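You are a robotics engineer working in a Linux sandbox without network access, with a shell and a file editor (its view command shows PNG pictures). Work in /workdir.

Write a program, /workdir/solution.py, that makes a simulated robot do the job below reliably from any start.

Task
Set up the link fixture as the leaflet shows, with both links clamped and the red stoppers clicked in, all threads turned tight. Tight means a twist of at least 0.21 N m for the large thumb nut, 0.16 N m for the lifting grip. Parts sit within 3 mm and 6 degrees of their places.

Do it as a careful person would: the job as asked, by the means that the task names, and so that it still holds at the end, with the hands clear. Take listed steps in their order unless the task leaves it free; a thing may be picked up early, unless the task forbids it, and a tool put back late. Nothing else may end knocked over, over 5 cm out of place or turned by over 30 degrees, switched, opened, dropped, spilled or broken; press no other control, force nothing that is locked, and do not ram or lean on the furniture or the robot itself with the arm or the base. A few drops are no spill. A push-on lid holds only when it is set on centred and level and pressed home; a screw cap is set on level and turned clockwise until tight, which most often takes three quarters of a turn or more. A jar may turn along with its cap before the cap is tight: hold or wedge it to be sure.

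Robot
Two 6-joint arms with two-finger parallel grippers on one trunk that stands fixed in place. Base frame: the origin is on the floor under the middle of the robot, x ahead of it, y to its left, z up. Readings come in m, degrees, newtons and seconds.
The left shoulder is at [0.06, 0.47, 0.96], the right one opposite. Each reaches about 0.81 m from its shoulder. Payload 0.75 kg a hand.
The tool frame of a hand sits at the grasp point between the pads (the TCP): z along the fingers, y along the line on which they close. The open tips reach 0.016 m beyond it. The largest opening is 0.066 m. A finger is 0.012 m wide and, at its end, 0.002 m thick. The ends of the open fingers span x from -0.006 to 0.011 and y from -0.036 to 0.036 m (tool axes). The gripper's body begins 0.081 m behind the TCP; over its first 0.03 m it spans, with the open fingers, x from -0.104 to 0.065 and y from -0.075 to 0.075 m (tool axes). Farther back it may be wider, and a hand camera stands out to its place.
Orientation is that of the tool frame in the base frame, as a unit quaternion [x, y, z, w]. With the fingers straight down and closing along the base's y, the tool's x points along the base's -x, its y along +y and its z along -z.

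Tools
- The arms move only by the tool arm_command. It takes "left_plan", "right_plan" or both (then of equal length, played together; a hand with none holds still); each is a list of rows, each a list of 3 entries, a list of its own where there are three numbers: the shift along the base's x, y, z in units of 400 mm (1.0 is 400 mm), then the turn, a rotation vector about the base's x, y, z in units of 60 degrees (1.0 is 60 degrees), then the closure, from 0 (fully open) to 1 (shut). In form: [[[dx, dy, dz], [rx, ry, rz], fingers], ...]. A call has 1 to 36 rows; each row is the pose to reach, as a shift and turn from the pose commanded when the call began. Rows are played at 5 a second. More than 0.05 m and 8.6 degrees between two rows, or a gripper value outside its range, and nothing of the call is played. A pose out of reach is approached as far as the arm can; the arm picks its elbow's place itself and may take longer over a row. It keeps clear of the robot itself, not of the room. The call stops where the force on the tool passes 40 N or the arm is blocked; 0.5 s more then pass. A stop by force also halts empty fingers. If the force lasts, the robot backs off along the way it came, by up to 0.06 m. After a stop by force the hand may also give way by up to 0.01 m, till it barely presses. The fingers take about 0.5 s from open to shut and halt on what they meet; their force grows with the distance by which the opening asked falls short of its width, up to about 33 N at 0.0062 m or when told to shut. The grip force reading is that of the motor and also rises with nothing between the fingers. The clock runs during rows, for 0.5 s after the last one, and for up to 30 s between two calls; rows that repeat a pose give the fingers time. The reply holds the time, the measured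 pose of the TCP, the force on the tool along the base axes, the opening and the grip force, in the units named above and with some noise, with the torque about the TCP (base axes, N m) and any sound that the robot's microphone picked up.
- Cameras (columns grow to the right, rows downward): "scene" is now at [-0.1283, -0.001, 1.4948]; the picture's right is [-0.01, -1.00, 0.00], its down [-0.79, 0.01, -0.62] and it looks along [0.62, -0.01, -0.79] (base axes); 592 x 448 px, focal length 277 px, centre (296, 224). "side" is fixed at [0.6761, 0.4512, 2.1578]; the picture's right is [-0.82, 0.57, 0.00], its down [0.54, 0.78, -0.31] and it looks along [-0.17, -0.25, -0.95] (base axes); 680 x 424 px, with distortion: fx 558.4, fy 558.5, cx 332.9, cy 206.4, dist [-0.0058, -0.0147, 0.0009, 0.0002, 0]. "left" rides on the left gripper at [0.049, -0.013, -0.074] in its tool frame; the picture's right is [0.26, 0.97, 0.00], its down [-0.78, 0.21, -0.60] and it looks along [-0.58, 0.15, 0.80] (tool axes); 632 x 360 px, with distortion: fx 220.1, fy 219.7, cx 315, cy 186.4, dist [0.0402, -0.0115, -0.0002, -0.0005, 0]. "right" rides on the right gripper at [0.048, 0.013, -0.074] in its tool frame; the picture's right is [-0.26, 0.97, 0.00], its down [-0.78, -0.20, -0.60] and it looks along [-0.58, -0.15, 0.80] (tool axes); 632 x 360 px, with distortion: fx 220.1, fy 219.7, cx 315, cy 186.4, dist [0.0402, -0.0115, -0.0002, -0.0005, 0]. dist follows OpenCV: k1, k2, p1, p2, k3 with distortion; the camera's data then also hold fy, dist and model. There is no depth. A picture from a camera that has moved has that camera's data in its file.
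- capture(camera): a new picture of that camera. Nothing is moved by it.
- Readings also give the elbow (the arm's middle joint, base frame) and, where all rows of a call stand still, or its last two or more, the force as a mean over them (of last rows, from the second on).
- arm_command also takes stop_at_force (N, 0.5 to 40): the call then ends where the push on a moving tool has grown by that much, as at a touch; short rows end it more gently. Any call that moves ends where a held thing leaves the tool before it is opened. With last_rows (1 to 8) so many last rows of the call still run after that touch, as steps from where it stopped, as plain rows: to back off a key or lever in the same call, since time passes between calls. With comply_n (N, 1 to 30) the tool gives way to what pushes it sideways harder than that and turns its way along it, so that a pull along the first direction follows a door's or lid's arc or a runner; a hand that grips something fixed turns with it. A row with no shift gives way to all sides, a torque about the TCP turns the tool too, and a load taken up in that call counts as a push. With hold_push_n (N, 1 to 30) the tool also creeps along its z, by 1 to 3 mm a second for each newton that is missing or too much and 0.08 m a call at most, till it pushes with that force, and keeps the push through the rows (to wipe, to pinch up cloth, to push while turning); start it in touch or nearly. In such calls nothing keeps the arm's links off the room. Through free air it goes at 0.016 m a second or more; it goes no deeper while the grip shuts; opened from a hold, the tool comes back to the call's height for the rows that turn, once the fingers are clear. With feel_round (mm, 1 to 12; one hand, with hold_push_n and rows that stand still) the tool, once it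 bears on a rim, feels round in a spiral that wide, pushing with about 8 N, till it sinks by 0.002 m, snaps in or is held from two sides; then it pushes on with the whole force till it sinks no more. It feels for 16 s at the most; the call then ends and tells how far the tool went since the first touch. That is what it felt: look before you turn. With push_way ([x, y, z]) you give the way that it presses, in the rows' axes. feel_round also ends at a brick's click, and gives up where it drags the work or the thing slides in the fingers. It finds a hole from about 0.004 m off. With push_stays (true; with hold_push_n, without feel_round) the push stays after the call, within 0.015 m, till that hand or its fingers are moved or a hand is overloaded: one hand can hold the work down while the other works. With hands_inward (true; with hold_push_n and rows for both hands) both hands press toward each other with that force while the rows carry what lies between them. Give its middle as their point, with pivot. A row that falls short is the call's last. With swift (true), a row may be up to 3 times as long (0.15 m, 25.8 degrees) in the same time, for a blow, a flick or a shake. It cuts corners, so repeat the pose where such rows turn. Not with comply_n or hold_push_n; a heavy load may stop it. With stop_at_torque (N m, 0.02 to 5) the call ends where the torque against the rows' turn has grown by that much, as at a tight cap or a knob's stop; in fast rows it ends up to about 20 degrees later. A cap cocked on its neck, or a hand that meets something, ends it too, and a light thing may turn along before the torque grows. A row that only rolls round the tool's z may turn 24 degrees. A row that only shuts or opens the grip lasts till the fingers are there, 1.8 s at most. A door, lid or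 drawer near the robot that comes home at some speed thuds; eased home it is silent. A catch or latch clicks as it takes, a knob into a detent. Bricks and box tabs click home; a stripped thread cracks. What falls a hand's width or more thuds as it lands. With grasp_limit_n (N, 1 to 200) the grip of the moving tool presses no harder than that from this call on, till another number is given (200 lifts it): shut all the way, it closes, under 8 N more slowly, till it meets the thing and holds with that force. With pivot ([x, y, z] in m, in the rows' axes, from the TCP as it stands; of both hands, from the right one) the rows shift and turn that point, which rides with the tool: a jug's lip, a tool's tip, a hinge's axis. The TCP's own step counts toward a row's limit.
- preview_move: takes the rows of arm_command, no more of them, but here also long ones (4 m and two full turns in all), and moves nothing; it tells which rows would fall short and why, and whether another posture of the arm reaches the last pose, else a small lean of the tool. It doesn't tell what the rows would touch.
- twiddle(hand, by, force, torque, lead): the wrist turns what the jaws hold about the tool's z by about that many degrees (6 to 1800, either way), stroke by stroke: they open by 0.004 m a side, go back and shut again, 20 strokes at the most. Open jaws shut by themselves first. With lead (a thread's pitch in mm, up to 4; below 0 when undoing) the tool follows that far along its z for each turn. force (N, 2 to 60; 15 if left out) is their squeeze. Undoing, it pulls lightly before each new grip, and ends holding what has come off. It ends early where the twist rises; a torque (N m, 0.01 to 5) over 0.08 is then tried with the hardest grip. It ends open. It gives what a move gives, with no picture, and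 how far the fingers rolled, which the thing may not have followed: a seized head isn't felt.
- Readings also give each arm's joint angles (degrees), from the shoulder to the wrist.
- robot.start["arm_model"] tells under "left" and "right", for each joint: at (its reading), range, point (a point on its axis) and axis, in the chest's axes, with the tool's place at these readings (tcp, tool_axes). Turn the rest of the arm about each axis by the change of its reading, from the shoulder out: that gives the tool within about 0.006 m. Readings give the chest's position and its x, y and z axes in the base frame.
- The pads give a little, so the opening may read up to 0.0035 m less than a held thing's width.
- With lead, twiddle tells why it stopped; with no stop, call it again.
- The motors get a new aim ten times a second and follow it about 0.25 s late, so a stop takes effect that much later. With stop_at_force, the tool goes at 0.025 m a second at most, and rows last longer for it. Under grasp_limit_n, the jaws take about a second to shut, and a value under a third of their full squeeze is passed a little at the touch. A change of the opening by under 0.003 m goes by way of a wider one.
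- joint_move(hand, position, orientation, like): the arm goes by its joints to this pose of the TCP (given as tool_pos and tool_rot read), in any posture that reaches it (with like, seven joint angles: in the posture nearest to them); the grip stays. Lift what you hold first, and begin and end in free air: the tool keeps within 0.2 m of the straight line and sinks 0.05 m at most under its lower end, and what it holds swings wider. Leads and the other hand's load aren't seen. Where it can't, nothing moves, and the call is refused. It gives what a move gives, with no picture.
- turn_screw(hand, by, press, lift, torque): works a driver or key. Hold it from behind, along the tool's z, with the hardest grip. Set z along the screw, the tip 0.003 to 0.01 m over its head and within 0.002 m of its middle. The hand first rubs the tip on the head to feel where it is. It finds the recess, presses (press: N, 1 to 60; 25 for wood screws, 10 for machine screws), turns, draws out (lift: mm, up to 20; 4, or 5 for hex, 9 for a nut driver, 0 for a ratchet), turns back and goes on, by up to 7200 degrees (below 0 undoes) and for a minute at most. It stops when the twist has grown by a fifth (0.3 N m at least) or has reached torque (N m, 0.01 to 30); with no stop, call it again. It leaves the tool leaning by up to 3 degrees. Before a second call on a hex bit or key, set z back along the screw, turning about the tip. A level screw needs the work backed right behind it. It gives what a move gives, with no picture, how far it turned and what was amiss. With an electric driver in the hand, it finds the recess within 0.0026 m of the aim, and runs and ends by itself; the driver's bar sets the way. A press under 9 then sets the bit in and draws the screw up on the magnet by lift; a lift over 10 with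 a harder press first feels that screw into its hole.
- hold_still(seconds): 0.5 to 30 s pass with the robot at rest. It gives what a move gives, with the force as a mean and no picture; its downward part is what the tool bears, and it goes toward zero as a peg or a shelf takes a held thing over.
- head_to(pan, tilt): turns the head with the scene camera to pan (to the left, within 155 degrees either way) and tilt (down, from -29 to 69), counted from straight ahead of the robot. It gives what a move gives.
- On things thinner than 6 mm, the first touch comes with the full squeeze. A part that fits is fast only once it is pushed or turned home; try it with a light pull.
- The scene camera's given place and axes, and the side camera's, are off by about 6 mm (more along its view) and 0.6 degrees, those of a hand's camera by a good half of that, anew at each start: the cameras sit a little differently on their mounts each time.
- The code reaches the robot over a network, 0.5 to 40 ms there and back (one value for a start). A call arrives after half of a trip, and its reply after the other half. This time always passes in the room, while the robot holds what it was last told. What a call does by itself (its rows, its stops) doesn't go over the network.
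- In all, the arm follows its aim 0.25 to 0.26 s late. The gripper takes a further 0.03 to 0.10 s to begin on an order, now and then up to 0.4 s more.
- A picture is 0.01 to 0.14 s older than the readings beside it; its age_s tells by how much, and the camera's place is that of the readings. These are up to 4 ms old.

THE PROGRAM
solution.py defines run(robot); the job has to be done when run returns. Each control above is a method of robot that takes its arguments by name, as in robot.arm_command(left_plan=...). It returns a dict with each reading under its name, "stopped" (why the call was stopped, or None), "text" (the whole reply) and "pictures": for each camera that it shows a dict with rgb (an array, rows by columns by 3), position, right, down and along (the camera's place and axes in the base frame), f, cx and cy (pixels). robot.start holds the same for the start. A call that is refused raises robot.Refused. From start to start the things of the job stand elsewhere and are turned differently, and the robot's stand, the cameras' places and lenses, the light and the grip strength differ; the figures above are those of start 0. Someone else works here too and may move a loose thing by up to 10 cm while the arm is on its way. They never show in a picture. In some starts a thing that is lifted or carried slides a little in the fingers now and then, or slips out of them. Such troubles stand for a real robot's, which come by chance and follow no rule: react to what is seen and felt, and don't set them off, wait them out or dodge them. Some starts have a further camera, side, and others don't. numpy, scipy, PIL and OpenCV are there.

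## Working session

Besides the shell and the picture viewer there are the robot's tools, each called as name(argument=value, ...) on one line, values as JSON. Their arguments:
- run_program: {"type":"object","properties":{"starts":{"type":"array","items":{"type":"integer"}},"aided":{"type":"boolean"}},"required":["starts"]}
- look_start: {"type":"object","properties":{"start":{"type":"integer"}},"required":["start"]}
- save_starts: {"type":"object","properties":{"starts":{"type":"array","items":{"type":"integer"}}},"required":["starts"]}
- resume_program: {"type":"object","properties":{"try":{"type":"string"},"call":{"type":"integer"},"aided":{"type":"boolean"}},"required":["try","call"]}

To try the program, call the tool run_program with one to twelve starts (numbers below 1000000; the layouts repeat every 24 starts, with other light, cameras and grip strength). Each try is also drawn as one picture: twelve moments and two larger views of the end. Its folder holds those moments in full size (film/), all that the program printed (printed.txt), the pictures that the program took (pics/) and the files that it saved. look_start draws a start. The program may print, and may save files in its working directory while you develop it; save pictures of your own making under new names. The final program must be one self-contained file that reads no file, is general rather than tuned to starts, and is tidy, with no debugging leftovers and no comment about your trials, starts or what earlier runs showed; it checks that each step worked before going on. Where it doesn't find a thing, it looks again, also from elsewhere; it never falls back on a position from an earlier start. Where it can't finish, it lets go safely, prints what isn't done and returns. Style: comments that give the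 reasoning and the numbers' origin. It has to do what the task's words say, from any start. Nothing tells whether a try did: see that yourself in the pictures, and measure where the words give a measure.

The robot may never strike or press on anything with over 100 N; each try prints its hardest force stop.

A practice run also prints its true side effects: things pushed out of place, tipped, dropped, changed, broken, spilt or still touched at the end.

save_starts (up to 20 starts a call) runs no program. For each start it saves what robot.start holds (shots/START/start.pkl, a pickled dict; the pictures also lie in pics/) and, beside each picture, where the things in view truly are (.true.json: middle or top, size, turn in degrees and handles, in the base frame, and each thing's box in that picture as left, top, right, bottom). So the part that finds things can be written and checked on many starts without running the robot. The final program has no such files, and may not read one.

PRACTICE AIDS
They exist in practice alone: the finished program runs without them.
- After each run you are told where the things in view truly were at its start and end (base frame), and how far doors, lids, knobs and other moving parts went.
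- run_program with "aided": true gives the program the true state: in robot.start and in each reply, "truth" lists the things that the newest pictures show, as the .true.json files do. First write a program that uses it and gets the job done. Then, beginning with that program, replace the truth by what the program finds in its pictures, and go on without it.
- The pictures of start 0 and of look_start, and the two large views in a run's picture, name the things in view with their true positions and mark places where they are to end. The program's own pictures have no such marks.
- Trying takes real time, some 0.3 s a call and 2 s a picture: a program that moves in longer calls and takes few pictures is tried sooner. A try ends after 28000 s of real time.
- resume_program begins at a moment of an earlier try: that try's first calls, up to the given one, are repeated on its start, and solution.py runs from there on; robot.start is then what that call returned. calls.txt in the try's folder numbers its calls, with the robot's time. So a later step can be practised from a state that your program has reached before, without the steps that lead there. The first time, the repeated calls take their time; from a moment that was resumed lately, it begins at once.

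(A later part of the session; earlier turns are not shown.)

```bash
cd /workdir; cat src/g_plate.py src/h_find.py src/i_plan.py
```

```text
# ----------------------------------------------------------------------------
# Finding the plate. It is the yardstick against which both arms are calibrated.
# ----------------------------------------------------------------------------

def pixel_grid(view, stride):
    return np.mgrid[:view.size[0]:stride, :view.size[1]:stride].reshape(2, -1).T


def table_tones(views):
    """The table's tones in one camera: most of what lies round the table's middle is table."""
    tones = []
    for view in views:
        pixels = pixel_grid(view, 6)
        x, y, _ = on_level(view.pose, view.rays(pixels), TABLE).T
        column, row = pixels[(np.abs(x - 530) < 170) & (np.abs(y) < 520)].T
        tones.append(view.tones[row, column][~view.covered(view.blockers, 3)[row, column]])
    return np.median(np.vstack(tones), axis=0)


def spot_plate(view):
    """The plate's rough pose from the largest blue patch on the table, or None."""
    _, red, blue = np.moveaxis(view.tones, -1, 0)
    count, labels = cv2.connectedComponents(np.uint8((blue - red > 0.3) & (blue > -0.05)))
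    best, best_miss = None, 0.3
    for label in 1 + np.argsort(-np.bincount(labels.ravel(), minlength=count)[1:])[:6]:
        pixels = np.argwhere(labels == label)[:, ::-1]
        points = on_level(view.pose, view.rays(pixels), PLATE_TOP - PLATE_SIZE[2] / 2)
        centre, sides, angle = cv2.minAreaRect(np.float32(points[:, :2]))
        miss = np.abs(np.log((np.sort(sides) + 1) / PLATE_SIZE[:2])).max()
        if miss < best_miss:
            yaw = wrap(angle + 90 * (sides[0] > sides[1]), 180)
            best, best_miss = shift(*centre, PLATE_TOP) @ turn(z=yaw), miss
    return best


def align_by_colour(arm, views, plate):
    """A first calibration, good to a few pixels: blue must fall on the plate, green beside it."""
    clues = []
    for view in views:
        pixels = pixel_grid(view, 4)
        colours, fingers = (image[pixels[:, 1], pixels[:, 0]] for image in
                            (colour_classes(view), view.covered(view.blockers, 3)))
        rays = view.rays(pixels)
        near = np.linalg.norm(on_level(view.pose, rays, TABLE) - plate[:3, 3], axis=1) < 260
        used = np.isin(colours, (BLUE, GREEN)) & near & ~fingers
        clues.append((view.joints, rays[used], np.where(colours[used] == BLUE, 1, -1)))
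    free = [3, 4, 5, 8, 9, 13]  # the wrist's zeros, and the plate's place as this arm sees it

    def misfit(values):
        arm.errors[free] = values
        misses = []
        for joints, rays, signs in clues:
            camera = inverse(plate) @ arm.true_pose(joints) @ arm.mount
            points = on_level(camera, rays, -PLATE_SIZE[2] / 2)[:, :2]
            outside = np.max(np.abs(points) - np.array(PLATE_SIZE[:2]) / 2, axis=1) - 5
            misses.append(np.maximum(signs * outside, 0))
        return np.concatenate([*misses, values / arm.ERROR_SIZES[free]])

    arm.errors[free] = least_squares(misfit, arm.errors[free], loss="cauchy", f_scale=8,
                                     x_scale=arm.ERROR_SIZES[free], ftol=1e-3, max_nfev=30).x


def calibrate_on_plate(arm, views, plate):
    """Calibrate the arm from its views of the plate; tells how many of them showed it."""
    align_by_colour(arm, views, plate)
    for reaches in ((7, 5, 4, 3, 2, 1.4, 1, 0.8), (2, 1.4, 1, 0.8)):
        arm.sightings = []
        for view in views:
            arm.aim_view(view)
            fit = Fit(PLATE, [view], plate, view.pose, (4, 4, 4, 1, 1, 1), reaches=reaches)
            if fit.match > 0.45 and fit.share > 0.45:
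                arm.sightings.append((view.joints, plate @ inverse(fit.pose) @ view.tool))
        if arm.sightings:
            arm.calibrate()
    for view in views:
        arm.aim_view(view)
    return len(arm.sightings)


# ----------------------------------------------------------------------------
# Finding the loose things. Many views vote on the colour of each cell of the
# space over the table; templates propose things there, and edge fits judge them.
# ----------------------------------------------------------------------------

CELL = 3.0
LAYER = 5.0  # the cells' height; eleven layers hold the tallest part


def colour_classes(view):
    """Each pixel's material, from its tones against the table's in the same camera."""
    light, red, blue = np.moveaxis(view.tones - view.arm.table_tones, -1, 0)
    grey = red > 0.085  # the table is short of red by 0.17
    yellow = (blue < -0.72) | ((blue < -0.18) & (red > 0.03))
    return np.select([red > 0.55, yellow, blue - red > 0.3, light < np.where(grey, -0.45, -1.15), grey],
                     [RED, YELLOW, BLUE, DARK, PALE], GREEN)


def steepness(view, points):
    """How much a view counts at these points: near and steep ones count most."""
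    rays = view.pose[:3, 3] - points
    return (100 * rays[..., 2] / np.sum(rays * rays, axis=-1)) ** 2


class Votes:
    """shares[layer, i, j, colour]: how many of the views see that colour in that cell."""

    def __init__(self, views, low, high, floor, layers=11):
        self.low, self.floor = np.array(low, float), floor
        self.places = np.moveaxis(np.mgrid[low[0]:high[0]:CELL, low[1]:high[1]:CELL], 0, -1)
        sums = np.zeros((layers, *self.places.shape[:2], len(COLOURS)), np.float32)
        for view in views:
            free = ~view.covered(view.blockers, 3)
            image = np.float32(np.eye(len(COLOURS))[colour_classes(view)] * free[..., None])
            for layer, total in enumerate(sums):
                points = np.insert(self.places, 2, floor + layer * LAYER, axis=-1)
                total += sample(image, view.project(points)) * steepness(view, points)[..., None]
        self.shares = sums / (sums.sum(-1, keepdims=True) + 1e-3)

    def proposals(self, kind, rest, allowed):
        """The allowed cells where a thing may rest like this, as (score, pose) pairs."""
        places, layers, weights = template(kind, rest)
        shares = self.shares[..., kind.colour]
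        hub = np.argmin(np.linalg.norm(places, axis=1))
        cells = np.argwhere(allowed & (shares[layers[hub]] > 0.25))
        if kind is RACK:
            cells = cells[np.all(cells % 2 == 0, axis=1)]
        upright = abs(rest[2, 2]) > 0.99
        yaws = [0] if upright and not kind.fold else np.arange(0, 360 / max(kind.fold, 1), 10)
        scores = np.zeros((len(yaws), len(cells)))
        for score, yaw in zip(scores, yaws):
            steps = np.int32(np.round(places @ turn(z=yaw)[:2, :2].T / CELL))
            i, j = np.moveaxis((cells[:, None] + steps).clip(0, np.array(self.places.shape[:2]) - 1),
                               -1, 0)
            score[:] = shares[layers, i, j] @ weights
        found = []
        for _ in range(kind.count + 5):  # other things of its colour may score as well
            if scores.max(initial=0) < 0.25:
                break
            yaw, cell = np.unravel_index(scores.argmax(), scores.shape)
            place = self.places[tuple(cells[cell])]
            # Which way it lies shows better in the edges, so the other way is proposed too.
            for flip in {0, yaws[len(yaws) // 2]}:
                found.append((scores.max(), shift(*place, self.floor) @ turn(z=yaws[yaw] + flip) @ rest))
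            scores[:, np.linalg.norm(cells - cells[cell], axis=1) * CELL < kind.shape.radius] = 0
        return found


def template(kind, rest):
    """Cells on a thing's top, where its colour should be, and round it, where it shouldn't."""
    stride = max(2.0, kind.shape.radius / 12)
    steps = np.arange(-18, 19) * stride
    places = np.stack(np.meshgrid(steps, steps), -1).reshape(-1, 2)
    tops = []
    for planes in kind.shape.planes:
        planes = planes @ inverse(rest)
        rise = planes[:, 2] + 1e-9
        cut = -(places @ planes[:, :2].T + planes[:, 3]) / rise
        top, bottom = cut[:, rise > 0].min(1), cut[:, rise < 0].max(1)
        tops.append(np.where(top > bottom, top, 0))
    top = np.max(tops, axis=0)
    inside = np.flatnonzero(top > 0)
    distances = np.linalg.norm(places[:, None] - places[inside], axis=-1)
    nearest = inside[distances.argmin(1)]
    around = np.flatnonzero((distances.min(1) > 5) & (distances.min(1) <= 5 + stride))
    used = np.r_[inside, around]
    weights = np.r_[np.full(len(inside), 1 / len(inside)), np.full(len(around), -1 / len(around))]
    return places[used], np.int32(np.round(top[nearest[used]] / LAYER)).clip(0, 10), weights


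def best_views(views, thing, blockers):
    """The nearest and steepest views of a thing; what is as thin as a stud may be in the way."""
    showing = [view for view in views if view.shows(thing.middle[None], blockers, -4)[0]]
    return sorted(showing, key=lambda view: -steepness(view, thing.middle))[:4]


def fit_resting(thing, views, blockers):
    """Fit a thing that lies still: it may be a little elsewhere, but hardly higher or tilted."""
    nearest = min([np.linalg.norm(view.pose[:3, 3] - thing.middle) for view in views], default=300)
    first = max(3, 700 / nearest)  # 3 mm, in pixels
    return Fit(thing.shape, views, thing.pose, shift(*thing.middle), (4, 4, 1, 0.4, 0.4, 8),
               blockers, reaches=(first, 0.7 * first, 2, 1.4, 1, 0.8))


def find_things(views, floors, wanted, known, guesses=()):
    """The things of the wanted kinds (one entry for each) that these views show.

    floors: the votes over each level that a thing may lie on, with the cells that it has.
    guesses: things in holes, on pegs or on other things, where no template finds them.
    A thing that is there has half of its edges found or more; chance finds up to a fifth.
    """
    blockers = [(thing.shape, thing.pose) for thing in known]
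    offers = [(0.55, 0.38, guess) for guess in guesses if guess.kind in wanted]
    for kind, (votes, allowed) in product(dict.fromkeys(wanted), floors):
        offers += [(score + 0.1 * (rest is kind.rests[0]), 0.25, Thing(kind, pose))
                   for rest in kind.rests for score, pose in votes.proposals(kind, rest, allowed)]
    judged = []
    for score, least_match, thing in offers:
        fit = fit_resting(thing, best_views(views, thing, blockers), blockers)
        if fit.match > least_match:
            thing.pose = fit.pose
            judged.append((score + fit.match - 0.01 * fit.step[2] ** 2, thing))
    wanted, found = list(wanted), []
    for merit, thing in sorted(judged, key=lambda entry: -entry[0]):
        rivals = [other for other in known if thing not in guesses or other.kind is thing.kind]
        if merit > 0.75 and thing.kind in wanted and not any(
                overlap(thing, other) for other in rivals + found):
            wanted.remove(thing.kind)
            found.append(thing)
            thing.merit = merit, max([m for m, t in judged if t is not thing and overlap(t, thing)], default=0)  #DBG
    return found


def overlap(thing, other):
    """Whether two things would share space, or one would hover over the other."""
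    if np.linalg.norm((thing.middle - other.middle)[:2]) < 12 and other.kind in PARTS:
        return True
    return any(a.distance(apply(b.pose, [b.shape.middle, *b.shape.points[::5]])) < -2.5
               for a, b in ((thing, other), (other, thing)))


# ----------------------------------------------------------------------------
# Planning. The plate is too far for upright fingers, so the hand leans about
# the line on which it closes. Where no one grasp suits both ends of a part's
# way, the part is set down in between: to change hands, heading or its upper side.
# ----------------------------------------------------------------------------

OPEN_BY = (14.0, 9.0, 6.0)  # how much wider than the part the fingers open, as room allows


def twins(kind, pose):
    """The turns about its own axis that leave a thing looking the same and its grips level."""
    stride = 360 / kind.fold if kind.fold else 10 if abs(pose[2, 2]) > 0.95 else 180
    return hinge(2, np.arange(0, 360, stride))


class Grasp:
    """An arm's hold on a kind of part; tool is the tool's pose in the part's frame."""

    def __init__(self, arm, kind, grip, lean):
        self.arm, self.grip, self.lean, self.askew = arm, grip, lean, False
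        self.tool = grip @ turn(y=180 - lean) @ shift(*-np.array(kind.pad))
        self.width = np.ptp(apply(inverse(grip), kind.shape.corners)[:, 1])


def strain(arm, tools):
    """The cost of these tool poses: endless outside the joints' ranges, least when easy."""
    waist, _, elbow, forearm, wrist, roll = np.moveaxis(arm.joints_to(tools), -1, 0)
    reach = np.maximum(arm.reach_to(tools), arm.reach_to(raised(tools, 35)))
    lean = np.degrees(np.arctan2(-tools[..., 2, 0], -tools[..., 2, 2]))
    # A straight wrist is singular; beyond 50 degrees of lean the body hangs under the fingers.
    possible = ((reach < REACH - 2) & (elbow < 135) & (wrist > 20) & (wrist < 120)
                & (np.abs(waist) < 100) & (np.abs(forearm) < 100) & (np.abs(roll) < 165)
                & (np.abs(lean) < 52) & (np.abs(tools[..., 2, 1]) < 0.1))
    cost = ((lean - 15) / 30) ** 2 + (roll / 130) ** 2 + (np.maximum(reach - 565, 0) / 40) ** 2
    return np.where(possible, cost, np.inf)


def clearance(tool, gap, obstacles):
    """The room that the hand has at this pose and on its way down to it.

    Faces that lie just under the fingertips don't count: the height is held by touch.
    """
    points = apply(tool, hand_points(gap))
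    lowest = points[:, 2].min()
    if min([lowest - TABLE, *(thing.distance(points) for thing in obstacles)]) < -0.5:
        return -1.0
    points[:, 2] = np.maximum(points[:, 2], apply(tool, FINGER_TIP)[:, 2].min() + 8)
    swept = np.vstack([points + height * UP for height in (0, 12, 30, 70)])
    return min([apply(tool, BODY)[:, 2].min() - TABLE,
                *(thing.distance(swept) for thing in obstacles)])


def crowding(room):
    return np.inf if room < 1.5 else max(0.0, 7 - room) ** 2 / 12


class Handling:
    """A grasp on a part that lies at one of its stations, in the given pose."""

    def __init__(self, station, pose, grasp, cost):
        self.station, self.pose, self.grasp, self.cost = station, pose, grasp, cost
        self.checked = False


def cheapest_chain(handlings, goal):
    """The cheapest row of pick, put, pick, put ... that leads from station 0 to goal."""
    stations = {0: (0.0, [])}
    for _ in range(4):
        held = {}
        for pick in handlings:
            cost, chain = stations.get(pick.station, (np.inf, None))
            cost += pick.cost + 2.5  # each further grasp is a risk of its own
            if cost < held.get(pick.grasp, (np.inf,))[0]:
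                held[pick.grasp] = cost, [*chain, pick]
        for put in handlings:
            cost, chain = held.get(put.grasp, (np.inf, None))
            if cost + put.cost < stations.get(put.station, (np.inf,))[0]:
                stations[put.station] = cost + put.cost, [*chain, put]
    return stations.get(goal, (np.inf, None))


def plan_way(arms, thing, goal, spots, obstacles):
    """The cost and the handlings that bring a thing to the goal pose, by way of these spots."""
    kind = thing.kind
    stations = [thing.pose, goal]
    for rest in kind.rests[:1] if upright(thing.pose) else kind.rests:
        round_about = not kind.fold and abs(rest[2, 2]) > 0.95
        for yaw in [0] if round_about else np.arange(0, 360 / max(kind.fold, 1), 20):
            stations += [shift(*spot, TABLE) @ turn(z=yaw) @ rest for spot in spots]
    leans = range(-50, 51, 5) if upright(thing.pose) else range(-180, 180, 5)
    handlings = []
    for arm in arms:
        grasps = [Grasp(arm, kind, grip, lean) for grip in kind.grips for lean in leans]
        tools = np.array([grasp.tool for grasp in grasps])
        # A kind's first grip is its best.
        off_best = np.abs([(grasp.grip - kind.grips[0])[:3, 3] for grasp in grasps]) @ (0.02, 0, 0.2)
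        for station, pose in enumerate(stations):
            poses = pose @ twins(kind, pose)
            costs = strain(arm, poses[:, None] @ tools) + off_best
            handlings += [Handling(station, poses[i], grasps[j], costs[i, j])
                          for i, j in np.argwhere(np.isfinite(costs))]
    # Room is slow to reckon, so only the handlings of the best chain so far are checked.
    while True:
        cost, chain = cheapest_chain(handlings, 1)
        unchecked = [handling for handling in chain or () if not handling.checked]
        if not unchecked:
            return cost, chain
        for handling in unchecked:
            handling.checked = True
            handling.cost += crowding(clearance(handling.pose @ handling.grasp.tool,
                                                handling.grasp.width + OPEN_BY[-1], obstacles))


def plan_swivel(arms, thing, obstacles):
    """A pick with the fingers askew and a put with the hand swung round to the arm's line."""
    choices = []
    for arm, grip, lean in product(arms, thing.kind.grips, range(-180, 180, 5)):
        tool = thing.pose @ Grasp(arm, thing.kind, grip, lean).tool
        pivot, yaws = apply(tool, PAD), np.r_[-45:46:5, 135:226:5]
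        tools = about(pivot, hinge(2, yaws)) @ tool
        costs = strain(arm, tools) + np.abs(wrap(yaws, 180)) / 8 + abs(grip[0, 3]) / 8
        choices += [(costs[k], wrap(yaws[k], 180), tools[k], (arm, thing.kind, grip, lean))
                    for k in np.flatnonzero(np.isfinite(costs))]
    for _, skew, tool, held in sorted(choices, key=lambda choice: choice[0]):
        grasp = Grasp(*held)
        grasp.tool, grasp.askew = inverse(thing.pose) @ tool, True
        # A leaning finger is some 22 mm long at the level of a low part.
        grasp.width = (grasp.width + 22 * abs(np.sin(np.radians(skew)))) / np.cos(np.radians(skew))
        if grasp.width < WIDEST - 6 and clearance(tool, grasp.width + 6, obstacles) > 4:
            pivot = apply(tool, PAD)
            swung = about(pivot, turn(z=bearing(pivot - grasp.arm.base[:3, 3]) + 90 - bearing(tool[:3, 1])))
            return [Handling(0, pose, grasp, 0) for pose in (thing.pose, swung @ thing.pose)]
    return None
```

```bash
cd /workdir; cat src/j_bench.py src/k_hold.py
```

```text
# ----------------------------------------------------------------------------
# The bench: what is where, and the looks that keep this up to date.
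# ----------------------------------------------------------------------------

# Where each hand looks from, as (heading, radius, height, lean, yaw) from the left shoulder;
# mirrored for the right. Together they show each place on the table from three sides or more.
SURVEY = [(2, 360, -10, -10, 0), (-28, 370, -10, -5, 0), (-56, 420, -10, 0, 0),
          (-58, 540, -10, 5, 20), (-42, 560, -10, 10, 0), (-22, 530, -10, 5, 0),
          (0, 510, -10, 0, 0), (2, 470, -10, 0, -70), (-14, 540, -10, 0, -105),
          (-38, 540, -20, 0, -105), (-60, 560, -10, 10, 70), (-25, 450, -10, 5, 75)]
PARKED = (0, 320, 30, 0, 0)
TABLE_BOUNDS = (220, -620), (880, 760)  # what the hands can reach and see of it
NEARBY = 150.0  # a moved part is within 100 mm of where it was


def post(arm, heading, radius, height, lean, yaw):
    return (arm.base @ turn(z=heading * arm.outward) @ shift(radius, 0, height)
            @ turn(z=yaw * arm.outward) @ turn(y=180 - lean))


def largest_patch(mask):
    count, labels = cv2.connectedComponents(np.uint8(mask))
    return labels == 1 + np.argmax(np.bincount(labels.ravel(), minlength=max(count, 2))[1:])


def square(side):
    return np.ones((round(side / CELL) // 2 * 2 + 1,) * 2)


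class Bench:
    def __init__(self, robot):
        self.robot = robot
        self.arms = [Arm(robot, side) for side in ("left", "right")]
        self.things = []
        self.plate, self.plate_lost = None, False
        self.table_edge = None
        self.working = None  # the arm that is out over the table
        self.hold = None

    @property
    def loose(self):
        return [thing for thing in self.things if thing.kind in PARTS and not thing.seat]

    @property
    def missing(self):
        kinds = [thing.kind for thing in self.things]
        return [kind for kind in PARTS for _ in range(kind.count - kinds.count(kind))]

    def part_in(self, seat):
        return next((thing for thing in self.things if thing.seat is seat), None)

    def others(self, thing):
        return [other for other in self.things if other is not thing]

    def blockers(self, thing):
        return [(other.shape, other.pose) for other in self.others(thing)]

    def engage(self, arm):
        """Only one arm is out over the table at a time; the other waits before its shoulder."""
        if self.working not in (None, arm):
            self.working.travel(post(self.working, *PARKED))
        self.working = arm

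    def look_from(self, arm, poses):
        self.engage(arm)
        views = []
        for pose in poses:
            arm.travel(arm.aloft(pose), gap=WIDEST)
            views.append(arm.look())
        return views

    def find_plate(self):
        self.engage(None)
        for pan, tilt in ((0, 50), (15, 42), (-15, 42)):
            self.robot.head_to(pan=pan, tilt=tilt)
            pose = spot_plate(View(self.robot.capture(camera="scene")["pictures"]["scene"]))
            if pose is not None:
                return pose
        raise Trouble("the fixture plate wasn't seen")

    def survey(self):
        """Calibrate both arms on the plate, and find all that is on the table."""
        for arm in self.arms:
            arm.sync()
            arm.travel(post(arm, *PARKED), gap=WIDEST)
        self.plate = Thing(FIXTURE, self.find_plate())
        views = []
        for arm in self.arms:
            # Low, leaning looks at the plate add the postures in which the work is done.
            over = raised(self.plate.pose @ shift(-40, 70 * arm.outward), 95)
            heading = bearing((over - arm.base)[:2, 3])
            close = [over @ turn(z=heading + yaw) @ turn(y=180 - lean)
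                     for yaw, lean in ((35, 30), (0, 12), (-35, 30))]
            own = self.look_from(arm, [post(arm, *place) for place in SURVEY] + close)
            arm.find_mount(own[:3])
            arm.table_tones = table_tones(own[:len(SURVEY)])
            if calibrate_on_plate(arm, own, self.plate.pose) < 3:
                raise Trouble(f"the {arm.side} hand's camera didn't make out the plate")
            views += own
        self.inspect_strangers(self.chart(views))

    def chart(self, views):
        """Make out the table, the leaflet and all loose things from the survey's views."""
        votes = Votes(views, *TABLE_BOUNDS, TABLE)
        green = votes.shares[0, ..., GREEN] > 0.5
        self.table_edge = cv2.convexHull(np.float32(votes.places[largest_patch(green)]))
        on_table = self.on_table(votes.places, 10)
        behind = votes.places[..., 0] > self.plate.middle[0] + PLATE_SIZE[0] / 2 + 35
        bulky = cv2.morphologyEx(np.uint8(on_table & behind & ~green), cv2.MORPH_OPEN, square(40))
        self.things = [self.plate]
        if bulky.any():
            # The leaflet is 250 mm high and leans back by more than 50 mm.
            foot = cv2.boxPoints(cv2.minAreaRect(np.float32(votes.places[largest_patch(bulky)])))
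            self.fence("leaflet", (-1, 0), [(x + lean, y, TABLE + z) for x, y in foot
                                            for lean, z in ((0, 0), (50, 260))])
        # A wall may stand a hand's breadth beside the table.
        self.fence("wall", (0, -1),
                   box(1200, 200, 0, 1500) + (600, self.table_edge[..., 1].max() + 120, 0))
        wanted = [kind for kind in PARTS for _ in range(kind.count) if kind is not WASHER]
        for thing in find_things(views, [(votes, on_table & (bulky == 0))],
                                 [RACK, FULL_STAND, *wanted], self.things):
            if thing.kind is FULL_STAND:
                self.things += [Thing(WASHER, thing.pose @ peg) for peg in STAND_PEGS]
                thing = Thing(STAND, thing.pose)
            self.things.append(thing)
        return votes

    def look_round(self, place):
        """Close views of a place from three sides."""
        arm = min(self.arms, key=lambda arm: np.linalg.norm(place - arm.base[:2, 3]))
        poses = []
        for yaw in bearing(place - arm.base[:2, 3]) + np.array([-55, 0, 55]):
            choices = np.array([shift(*place, TABLE) @ turn(z=yaw) @ turn(y=-lean - 15)
                                @ shift(z=135) @ turn(y=195) for lean in (15, 0, 30, -15)])
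            poses.append(choices[np.argmax(np.isfinite(strain(arm, choices)))])
        return self.look_from(arm, poses)

    def hiding_places(self):
        """Parts as they would be in or over the empty seats, or on the stand."""
        return [Thing(seat.kind, raised(self.plate.pose @ seat.pose, height))
                for seat in SEATS if not self.part_in(seat)
                for height in np.arange(0, seat.entry + 2, 3)] + [
                Thing(WASHER, thing.pose @ peg)
                for thing in self.things if thing.kind is STAND for peg in STAND_PEGS]

    def inspect(self, place, doubtful=()):
        """Bring the chart up to date round a place: things may have been moved or toppled."""
        views = self.look_round(place)

        def near(things):
            return [thing for thing in things if np.linalg.norm(thing.middle[:2] - place) < NEARBY]

        self.things = [thing for thing in self.things if thing not in doubtful]
        for thing in near(self.loose):
            showing = best_views(views, thing, self.blockers(thing))
            if len(showing) > 1 and fit_resting(thing, showing, self.blockers(thing)).match < 0.25:
                say("gone", thing.kind.name, thing.middle)  #DBG
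                self.things.remove(thing)
        table = Votes(views, place - NEARBY, place + NEARBY, TABLE)
        floors = [(table, self.on_table(table.places, 0))]
        for thing in self.things:
            if thing.kind in (FIXTURE, RACK, STAND):
                top = apply(thing.pose, thing.shape.pieces[0])[:, 2].max()
                floors.append((Votes(views, place - NEARBY, place + NEARBY, top),
                               thing.gaps(table.places, top - 1) < 0))
        guesses = [Thing(thing.kind, thing.pose) for thing in doubtful] + self.hiding_places()
        say("inspect", place, [kind.name for kind in self.missing]); before = len(self.things)  #DBG
        self.things += find_things(views, floors, self.missing, self.things, near(guesses))
        for thing in self.things[before:]: snap("found", views[-1], [(thing, thing.pose)], thing.kind.name, thing.middle, angle_between(thing.pose[:3, 2], UP), thing.merit)  #DBG
        for thing, seat in product(self.loose, SEATS):
            if seat.holds(thing, self.plate.pose):
                thing.seat = seat

    def inspect_strangers(self, votes):
        """Look closely at the largest patches that no known thing explains, while any is missing."""
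        strange = votes.shares[1][..., [GREEN, BLUE]].sum(-1) < 0.5
        for thing in self.things:
            for height in (2, 10, 20, 40):
                strange &= thing.gaps(votes.places, TABLE + height) > 8
        strange &= self.on_table(votes.places, 4)
        for _ in range(6):
            if self.missing and strange.any():
                patch = largest_patch(strange)
                self.inspect(np.median(votes.places[patch], axis=0))
                strange &= ~patch

    def search(self):
        """Look for the missing parts all over the table, then on the plate and the rack."""
        views = [view for arm in self.arms
                 for view in self.look_from(arm, [post(arm, *place) for place in SURVEY])]
        self.inspect_strangers(Votes(views, *TABLE_BOUNDS, TABLE))
        for thing in self.things[:]:
            if self.missing and thing.kind in (FIXTURE, RACK):
                self.inspect(thing.middle[:2])

    def confirm(self, thing, views):
        """Update a resting thing's pose from new views, the last of which must show it there."""
        blockers = self.blockers(thing)
        fit = fit_resting(thing, views, blockers)
        for offset in ring(7, 0, count=6) if fit.match < 0.5 else ():
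            other = fit_resting(Thing(thing.kind, shift(*offset) @ thing.pose), views, blockers)
            fit = other if other.match > fit.match + 0.05 else fit
        last = fit_resting(Thing(thing.kind, fit.pose), views[-1:], blockers)
        snap("refit", views[-1], [(thing, fit.pose)], fit.match, last.match, (fit.pose - thing.pose)[:3, 3])  #DBG
        if min(fit.match, last.match) < 0.27:
            raise Trouble(f"the {thing.kind.name} isn't where it should be")
        thing.pose = fit.pose

    def plate_in(self, view):
        """The plate's pose as this view shows it: what is left of the arm's errors cancels."""
        frame, blockers = shift(*view.tool[:3, 3]), self.blockers(self.plate)
        fit = Fit(PLATE, [view], self.plate.pose, frame, (1, 1, 0.7, 0.15, 0.15, 0.2), blockers)
        if fit.match < 0.7 or np.linalg.norm(fit.step[:2]) > 1.5:
            # The plate is loose: some 10 N from the side move it.
            moved = max((Fit(PLATE, [view], self.plate.pose, frame, (8, 8, 0.7, 0.15, 0.15, 3),
                             blockers, shift(*offset) @ self.plate.pose, (8, 6, 4, 3, 2, 1.4, 1, 0.8))
                         for offset in product((0, -7, 7), repeat=2)), key=lambda fit: fit.match)
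            if moved.match > max(fit.match - 0.01, 0.4):
                say("NOTE plate", fit.match, moved.match, moved.step[[0, 1, 5]])  #DBG
                fit = moved
                self.move_plate(shift(*fit.pose[:2, 3], PLATE_TOP) @ turn(z=bearing(fit.pose[:3, 0])))
        snap("plate", view, [(self.plate, fit.pose)] + ([(self.hold.thing, self.hold.thing.pose)] if self.hold else []), fit.match, fit.step[:3])  #DBG
        self.plate_lost = fit.match < 0.3
        if self.plate_lost:
            raise Trouble("the plate isn't where it should be")
        return fit.pose

    def move_plate(self, pose):
        change = pose @ inverse(self.plate.pose)
        for thing in self.things:
            if thing.seat or thing is self.plate:
                thing.pose = change @ thing.pose

    def fence(self, name, away, corners):
        self.things.append(Thing(Kind(name, 1, Shape([corners], spacing=100), PALE, 1), np.eye(4)))
        for arm in self.arms:
            arm.fences.append((self.things[-1], away))

    def on_table(self, places, margin):
        sides = ConvexHull(self.table_edge[:, 0]).equations
        return np.max(places @ sides[:, :2].T + sides[:, 2], axis=-1) < -margin

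    def free_spots(self, thing, count=6, apart=80):
        """Some roomy places on the table where a part can wait, those between the arms first."""
        places = np.mgrid[300:680:10.0, -480:560:10.0].reshape(2, -1).T
        places = places[self.on_table(places, thing.shape.radius + 20)]
        room = np.min([other.gaps(places, z)
                       for other in self.others(thing) for z in (TABLE + 6, TABLE + 18)], axis=0)
        farthest = np.max([np.linalg.norm(places - arm.base[:2, 3], axis=1) for arm in self.arms],
                          axis=0)
        room -= thing.shape.radius
        liking = np.where(room > 8, np.minimum(room, 45) - 0.15 * farthest, -np.inf)
        spots = []
        while len(spots) < count and liking.max(initial=-np.inf) > -np.inf:
            spots.append(places[liking.argmax()])
            liking[np.linalg.norm(places - spots[-1], axis=1) < apart] = -np.inf
        return spots

    def plan(self, thing, goal, obstacles):
        """The cost and the handlings of a part's way to the goal; a hard way is sought longer."""
        cost, chain = plan_way(self.arms, thing, goal, self.free_spots(thing), obstacles)
        if cost < 9:
            return cost, chain
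        spots = self.free_spots(thing, 24, 35)
        cost, chain = plan_way(self.arms, thing, goal, spots + self.free_spots(thing), obstacles)
        swivel = not chain and plan_swivel(self.arms, thing, obstacles)
        if swivel:
            cost, chain = plan_way(self.arms, Thing(thing.kind, swivel[1].pose), goal, spots, obstacles)
            return cost + 10, chain and swivel + chain
        return cost, chain

    def next_grasp(self, seat):
        """The part to take next for a seat, its pick and its put, and whether that is the seat."""
        goal = raised(self.plate.pose @ seat.pose, seat.let_go)
        parts = [part for part in self.loose if part.kind is seat.kind]
        if not parts:
            raise Trouble(f"no {seat.kind.name} was found")
        _, chain, part = min(((*self.plan(part, goal, self.others(part)), part) for part in parts),
                             key=lambda plan: plan[0])
        say("==", seat.name, _, [(h.grasp.arm.side, h.grasp.lean) for h in (chain or [])[::2]], part.middle)  #DBG
        if chain:
            return part, *chain[:2], len(chain) == 2
        # Another loose part may stand in the hand's way; then that is moved first.
        for other in sorted(self.loose, key=lambda other: np.linalg.norm(other.middle - part.middle))[1:6]:
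            rest = [thing for thing in self.others(part) if thing is not other]
            for spot in self.free_spots(other, 12) if self.plan(part, goal, rest)[1] else ():
                moved = Thing(other.kind, shift(*spot) @ other.on_table())
                _, chain = plan_way(self.arms, other, moved.pose, [], self.others(other))
                if chain and self.plan(part, goal, [*rest, moved])[1]:
                    say("NOTE aside", other.kind.name, other.middle, spot)  #DBG
                    return other, *chain[:2], False
        raise Trouble(f"no grasp reaches the {seat.kind.name}")


# ----------------------------------------------------------------------------
# Picking a part up, holding it and putting it down.
# ----------------------------------------------------------------------------

def lookout(arm, tool):
    """A pose aloft from which the camera sees the place of this grasp."""
    rise = (arm.aloft(tool) - tool)[2, 3]
    return arm.aloft(shift(*-0.8 * rise * tool[:2, 2]) @ tool)


def opening(width, tool, obstacles):
    """The widest useful opening that keeps the fingers off their neighbours."""
    gaps = [min(width + extra, WIDEST) for extra in OPEN_BY]
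    return next((gap for gap in gaps if clearance(raised(tool, 2), gap, obstacles) > 4), gaps[-1])


def straddle(bench, thing, grasp):
    """Bring the open fingers round a part, with a look from afar and one from 10 mm."""
    arm = grasp.arm
    views = bench.look_from(arm, [lookout(arm, thing.pose @ grasp.tool)])
    bench.confirm(thing, views)
    tool = thing.pose @ grasp.tool
    arm.travel(*arm.way_down(tool, 10), gap=opening(grasp.width, tool, bench.others(thing)))
    for _ in range(3):
        bench.confirm(thing, [*views, arm.look()])
        tool = thing.pose @ grasp.tool
        arm.descend(shift(*(tool - arm.aim)[:3, 3]) @ arm.aim)
        if np.abs((arm.pose - tool)[:3, 3]).max() < 2.5:
            return
        say("NOTE again", (arm.pose - tool)[:3, 3])  #DBG
        arm.come_again(tool, 10)
    raise Trouble(f"the fingers didn't get round the {thing.kind.name}")


def pick_up(bench, thing, pick, goal):
    grasp, arm = pick.grasp, pick.grasp.arm
    thing.pose = pick.pose
    straddle(bench, thing, grasp)
    arm.set_gap(0)
    say("closed", arm.gap, grasp.width, step_of(inverse(arm.pose) @ thing.pose @ grasp.tool)[:3])  #DBG
    if not -5 < arm.gap - grasp.width < 2:
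        raise Trouble(f"the fingers didn't close on the {thing.kind.name}")
    bench.hold = Hold(bench, thing, grasp, goal)
    arm.move(raised(arm.pose, HOVER))
    return bench.hold


def swivel(bench, thing, grasp, goal):
    """Turn a far part that lies across the arm: the fingers take it askew and swing round."""
    arm = grasp.arm
    straddle(bench, thing, grasp)
    arm.set_gap(0)
    angles = np.linspace(0, rotation_vector(goal @ inverse(thing.pose))[2], 9)
    arm.follow(about(apply(arm.pose, PAD), hinge(2, angles)) @ arm.pose, push=1)
    arm.relax()
    arm.move(raised(arm.pose, HOVER), gap=opening(arm.gap, arm.pose, bench.others(thing)))
    thing.pose = goal
    bench.inspect(thing.middle[:2], [thing])


class Hold:
    """A part in a hand, on its way to the pose goal; inside is its pose in the tool frame."""

    def __init__(self, bench, thing, grasp, goal):
        self.bench, self.thing, self.arm, self.goal = bench, thing, grasp.arm, goal
        self.width, self.slid = grasp.width, False
        # The pads centre and square the part; only offsets along them survive the squeeze.
        pad = shift(*thing.kind.pad)
        offset = step_of(inverse(self.arm.pose @ pad) @ thing.pose @ grasp.tool @ pad)
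        self.inside = pad @ motion(offset * (1, 0, 1, 0, 1, 0)) @ inverse(grasp.tool @ pad)
        view = self.arm.look()
        self.adopt(view, self.fit(view, self.inside, (1.5, 0.3, 0.3, 0.7, 0.7, 0.7)))
        self.grasped = self.inside

    @property
    def pose(self):
        return self.arm.pose @ self.inside

    def tool_for(self, pose):
        return pose @ inverse(self.inside)

    def height_over(self, pose):
        return (self.pose - pose)[2, 3]

    def lower(self, pose, height, **options):
        """Go on down toward a pose. The hand isn't turned: that would reverse some joints."""
        tool = shift(*(pose - self.pose + self.arm.pose - self.arm.aim)[:3, 3]) @ self.arm.aim
        self.arm.descend(self.arm.over(tool, height), **options)

    def fit(self, view, inside, sigma, slide=np.zeros(6)):
        """Fit the held part; sigma and slide count along the pads, across them and upward."""
        frame = shift(*apply(view.tool, self.thing.kind.pad)) @ turn(z=bearing(view.tool[:3, 1]) - 90)
        guess = frame @ motion(slide) @ inverse(frame) @ view.tool @ inside
        fit = Fit(self.thing.shape, [view], guess, frame, sigma, self.bench.blockers(self.thing))
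        fit.merit = fit.match - 0.01 * np.linalg.norm((fit.step + slide) * (1.5, 3, 0.3, 1, 1, 1))
        return fit

    def adopt(self, view, fit):
        snap("held", view, [(self.thing, fit.pose)], fit.match, step_of(inverse(view.tool @ shift(*PAD)) @ fit.pose @ inverse(self.inside) @ shift(*PAD)), self.arm.gap)  #DBG
        self.thing.pose = fit.pose
        self.inside = inverse(view.tool) @ fit.pose
        self.arm.load = apply(self.inside, self.thing.shape.corners)

    def check(self, view):
        """See that the part is still held, and whether it has slid or tipped in the fingers."""
        if self.arm.gap < 2:
            raise Trouble(f"the {self.thing.kind.name} slipped out of the fingers")
        firm = self.fit(view, self.grasped, (0.8, 0.3, 0.3, 0.7, 1, 0.7))
        slid = max((self.fit(view, self.grasped, (1.2, 0.4, 2, 2, 4, 2), (0, 0, rise, 0, tip, 0))
                    for rise, tip in product(range(-15, 4, 3), (-9, 0, 9))),
                   key=lambda fit: fit.merit)
        if slid.merit > firm.merit + 0.1:
            say("SLID", firm.match, slid.match)  #DBG
            self.adopt(view, slid)
            self.grasped, self.slid = self.inside, True
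        else:
            self.adopt(view, firm)

    def check_resting(self, view, pose):
        """One picture can't tell nearer from higher; resting at the height of pose settles it."""
        slide = (0, 0, -np.clip(self.height_over(pose), -3, 8), 0, 0, 0)
        fit = self.fit(view, self.inside, (2.5, 0.5, 0.3, 2, 3, 1), slide)
        if fit.match > self.fit(view, self.inside, (0.8, 0.3, 0.3, 0.7, 1, 0.7)).match - 0.05:
            say("NOTE resting", slide[2])  #DBG
            self.adopt(view, fit)
            self.grasped = self.inside

    def release(self):
        """Let go and lift the hand off."""
        arm = self.arm
        arm.relax()
        self.thing.pose = self.pose
        arm.load, self.bench.hold = np.zeros((0, 3)), None
        arm.set_gap(opening(self.width, arm.pose, self.bench.others(self.thing)))
        arm.move(raised(arm.pose, HOVER))

    def set_down(self, pose):
        arm = self.arm
        arm.travel(*arm.way_down(self.tool_for(pose), 20))
        self.check(arm.look())
        if self.slid:
            arm.come_again(self.tool_for(pose), 14)
        self.lower(pose, 6)
        self.lower(pose, -4.5 if self.slid else -2)
        self.release()
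        self.thing.pose = pose

    def put_aside(self):
        """Set the part down on the free spot where that is easiest."""
        resting = Thing(self.thing.kind, self.goal).on_table()
        poses = np.concatenate([shift(*spot) @ hinge(2, range(0, 360, 15)) @ resting
                                for spot in self.bench.free_spots(self.thing)])
        costs = strain(self.arm, self.tool_for(poses))
        for k in np.flatnonzero(np.isfinite(costs)):
            costs[k] += min(50, crowding(clearance(
                raised(self.tool_for(poses[k]), 6), self.width + OPEN_BY[-1],
                self.bench.others(self.thing))))
        self.set_down(poses[costs.argmin()])
```

```bash
cd /workdir; cat src/l_mount.py src/m_job.py
```

```text
# ----------------------------------------------------------------------------
# Fitting a held part to its seat, clicking it in, and turning it tight.
# ----------------------------------------------------------------------------

PITCH = 1.25  # of the M8 studs, in mm a turn
TIGHT = {NUT: 0.21, GRIP: 0.16}  # N m, from the task
STROKE_STEP = 8  # degrees a row, just under the robot's limit


def insert(hold, seat, place):
    """Lower the part into its hole or onto its pegs; a miss is lifted and aimed anew."""
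    bench, arm = hold.bench, hold.arm
    mouth = raised(place, seat.entry)
    # 18 mm leave room for a part that has slid down in the fingers on the way.
    arm.travel(*arm.way_down(hold.tool_for(bench.plate.pose @ mouth), 18))
    for attempt in range(10):
        view = arm.look()
        hold.check(view)
        plate = bench.plate_in(view)
        # Bearing down drags the hand outward, so the aim is short. After three misses it rings the place.
        astray = turn(z=137 * attempt)[:3, 0] * 0.25 * attempt * (attempt > 2)
        aim = arm.drawn_in(shift(*astray) @ plate @ mouth, 0.8)
        if attempt % 2 or np.linalg.norm(rotation_vector(inverse(aim) @ hold.pose)) < 3.5:
            hold.lower(aim, 6)
            hold.lower(aim, -6.5, stride=3)
            say("probe", hold.height_over(aim))  #DBG
            if -3.5 < hold.height_over(aim) < -0.6:  # caught on a chamfer
                arm.wiggle()
                say("wiggled", hold.height_over(aim))  #DBG
            if hold.height_over(aim) < -3 and sink(hold, seat, plate @ place):
                return
            if hold.height_over(aim) > (-0.6 if hold.slid else 1.5):
                hold.check_resting(arm.look(), aim)
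        arm.come_again(hold.tool_for(aim), 14)
    raise Trouble(f"the {seat.name} wouldn't go in")


def sink(hold, seat, home):
    """Lower a part that has entered; tells whether it is deep enough to be let go."""
    arm = hold.arm
    if seat.entry - seat.let_go > 5:
        arm.descend(raised(arm.aim, seat.let_go - 3 - (arm.aim @ hold.inside - home)[2, 3]), free=False)
        say("lowered", hold.height_over(home))  #DBG
        if hold.height_over(home) > seat.let_go + 2:
            arm.wiggle()
            say("wiggled", hold.height_over(home))  #DBG
    # A shank that binds slides home once it is free, whereas pulling it out would drag the plate.
    # The strap meets the post's peg 9 mm over its seat.
    return hold.height_over(home) < (5 if seat.kind is STRAP else seat.entry - 3)


def mount(hold, seat):
    bench, thing = hold.bench, hold.thing
    place = raised(inverse(bench.plate.pose) @ hold.goal, -seat.let_go)
    insert(hold, seat, place)
    hold.release()
    thing.pose, thing.seat = bench.plate.pose @ place, seat
    check_seated(bench, hold.arm, thing)


def check_seated(bench, arm, thing):
    """See that a part is in its seat; tells where that is, and how high the part is over it."""
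    view = arm.look()
    plate = bench.plate_in(view)
    home = plate @ thing.seat.pose
    fit = max((Fit(thing.shape, [view], raised(home, height), home, (0.4, 0.4, 2, 1, 1, 1),
                   bench.blockers(thing)) for height in np.arange(0, thing.seat.entry + 2, 2.5)),
              key=lambda fit: fit.match)
    snap("seated", view, [(thing, fit.pose)], fit.match, step_of(inverse(home) @ fit.pose))  #DBG
    thing.pose = bench.plate.pose @ inverse(plate) @ fit.pose
    if fit.match < 0.3 or not thing.seat.holds(thing, bench.plate.pose):
        raise Trouble(f"the {thing.seat.name} isn't seated")
    return home, (fit.pose - home)[2, 3]


def sweep(grasp, place, obstacles):
    """The tool's poses, a row apart, along the longest clockwise turn with this grasp."""
    yaws = bearing(place - grasp.arm.base[:3, 3]) + STROKE_STEP * np.arange(9, -10, -1)
    tools = shift(*place) @ hinge(2, yaws) @ grasp.tool
    free = [np.isfinite(cost) and clearance(tool, grasp.width + OPEN_BY[0], obstacles) > 3
            for tool, cost in zip(tools, strain(grasp.arm, tools))]
    return tools[largest_patch([free])[0]]


def best_sweep(bench, thing):
    """The grasp that can turn a seated part farthest, and its poses from the seat's place."""
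    place = (bench.plate.pose @ thing.seat.pose)[:3, 3]
    grasps = [Grasp(arm, thing.kind, raised(thing.kind.grips[0], 6 * (thing.kind is STOPPER)), lean)
              for arm in bench.arms for lean in range(10, 51, 5)]
    grasp, way = max(((grasp, sweep(grasp, place, bench.others(thing))) for grasp in grasps),
                     key=lambda pair: len(pair[1]) * (1 - pair[0].lean / 100))
    if len(way) < 2:
        raise Trouble(f"no hand gets at the {thing.seat.name}")
    return grasp, shift(*-place) @ way


def snap_heard(bench):
    return any("snap" in arm.heard for arm in bench.arms)


def click_in(bench, arm, thing):
    """Press on the stopper's cap with the shut fingertips till it snaps home."""
    for push in (6, 12, 18):
        check_seated(bench, arm, thing)
        tool = shift(*np.r_[thing.middle[:2], thing.top] - apply(arm.pose, FINGER_TIP[0])) @ arm.pose
        arm.follow(arm.way_down(tool, 7), gap=0)
        arm.descend(raised(tool, -1.5))
        arm.follow([arm.pose], push=push, sinking=True)
        say("pressed", (arm.pose - tool)[:3, 3], arm.force)  #DBG
        arm.move(raised(tool, HOVER))
        arm.set_gap(WIDEST / 2)
        if snap_heard(bench):
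            return
    raise Trouble(f"the {thing.seat.name} didn't click in")


def stroke(arm, way, torque):
    """Turn what the fingers hold along this way; tells whether the torque stopped the turn."""
    # The stop counts from the twist that closing the fingers has left in the wrist.
    preload = np.clip(-arm.reading[arm.side + "_torque"][2], 0, 0.1)
    try:
        arm.follow(way, stop_at_torque=torque + preload)
    except Trouble as trouble:
        if "torque" not in str(trouble):
            raise
        return True
    finally: say("stroke", preload, apply(arm.pose, PAD) - apply(way[0], PAD), arm.force, arm.reading[arm.side + "_torque"][2], arm.gap)  #DBG
    return False


def screw_down(bench, thing, grasp, way):
    """Turn a threaded part stroke by stroke, swinging the leaning hand round its stud.

    It is tight once two strokes have been stopped by the torque and it is seen to be home.
    """
    arm, gap, stops = grasp.arm, grasp.width + OPEN_BY[0], 0
    feed = PITCH * STROKE_STEP * (len(way) - 1) / 360
    # The longer thread takes six turns; the rest is for slip between the pads and the part.
    for count in range(round(11 * PITCH / feed)):
        if count % 4 == 0 or stops:
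            home, height = check_seated(bench, arm, thing)
        if stops >= 2 and height < 1.5:
            return
        poses = shift(*home[:3, 3]) @ raised(way, max(height, 0))
        if count == 0 or stops:
            arm.travel(*arm.way_down(poses[0], 8), gap=gap)
        arm.descend(poses[0])
        arm.set_gap(0)
        if abs(arm.gap - grasp.width) > 4:
            raise Trouble(f"the fingers didn't close on the {thing.seat.name}")
        stops += stroke(arm, poses[1:], TIGHT[thing.kind] + 0.02)
        height -= feed
        if stops:
            arm.move(raised(arm.pose, HOVER), gap=gap)
            arm.sync()
        else:
            arm.follow([raised(poses[-1], 14), *raised(poses[::3][::-1], 16),
                        arm.over(poses[0], 16), arm.over(poses[0], 8)], gap=gap, swift=True)
    raise Trouble(f"the {thing.seat.name} didn't get tight")


def fasten(bench, thing):
    """Click a seated part in or turn it tight, if it needs that."""
    if thing.kind in TIGHT or (thing.kind is STOPPER and not snap_heard(bench)):
        grasp, way = best_sweep(bench, thing)
        arm = grasp.arm
        say("sweep", arm.side, grasp.lean, len(way))  #DBG
        bench.engage(arm)
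        arm.travel(raised(shift(*thing.pose[:3, 3]) @ way[len(way) // 2], HOVER), gap=WIDEST)
        if thing.kind is STOPPER:
            click_in(bench, arm, thing)
        else:
            screw_down(bench, thing, grasp, way)


# ----------------------------------------------------------------------------
# The job.
# ----------------------------------------------------------------------------

def free_hand(bench):
    """After a trouble: put aside what is still held, open the fingers and lift the hand."""
    for attempt in range(3):
        arm, hold = bench.working, bench.hold
        try:
            if hold and arm.gap > 2 and attempt < 2:
                hold.put_aside()
            arm.load, bench.hold = np.zeros((0, 3)), None
            gap = min(arm.gap + OPEN_BY[1], WIDEST) if arm.closure == 1 else None
            arm.travel(arm.aloft(raised(arm.pose, 10)), gap=gap)
            return arm.sync()
        except Trouble:
            say("NOTE free_hand again")  #DBG
            continue
    raise Trouble(f"the {arm.side} hand didn't come free")


def handle(bench, thing, pick, put, seat):
    """One grasp: into the seat if one is given, else to a place on the way."""
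    if pick.grasp.askew:
        return swivel(bench, thing, pick.grasp, put.pose)
    hold = pick_up(bench, thing, pick, put.pose)
    if seat:
        return mount(hold, seat)
    hold.set_down(put.pose)
    bench.confirm(thing, [hold.arm.look()])


def recover(bench, thing):
    """Free the hand, and find out where the part is now."""
    dropped = bench.hold and bench.working.gap < 2
    place = bench.working.pose[:2, 3]
    free_hand(bench)
    if bench.plate_lost:
        bench.move_plate(bench.find_plate())
    bench.inspect(place if dropped else thing.middle[:2], [thing])
    if thing.kind in bench.missing:
        bench.search()


def fill(bench, seat):
    """Get a part into this seat, one grasp at a time; each is planned from what is then known."""
    reason = "the part didn't get there"
    for arm in bench.arms:
        arm.heard = ""
    for _ in range(12):
        if seat.kind in bench.missing and not any(part.kind is seat.kind for part in bench.loose):
            bench.search()
        checkpoint(bench)  #DBG
        thing = bench.part_in(seat)
        if not thing:
            thing, pick, put, last = bench.next_grasp(seat)
        try:
            if not thing.seat:
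                handle(bench, thing, pick, put, last and seat)
            if thing.seat:
                return fasten(bench, thing)
        except Trouble as trouble:
            say("TROUBLE", str(trouble)[:75])  #DBG
            reason = str(trouble)
            recover(bench, thing)
    raise Trouble(reason)
```

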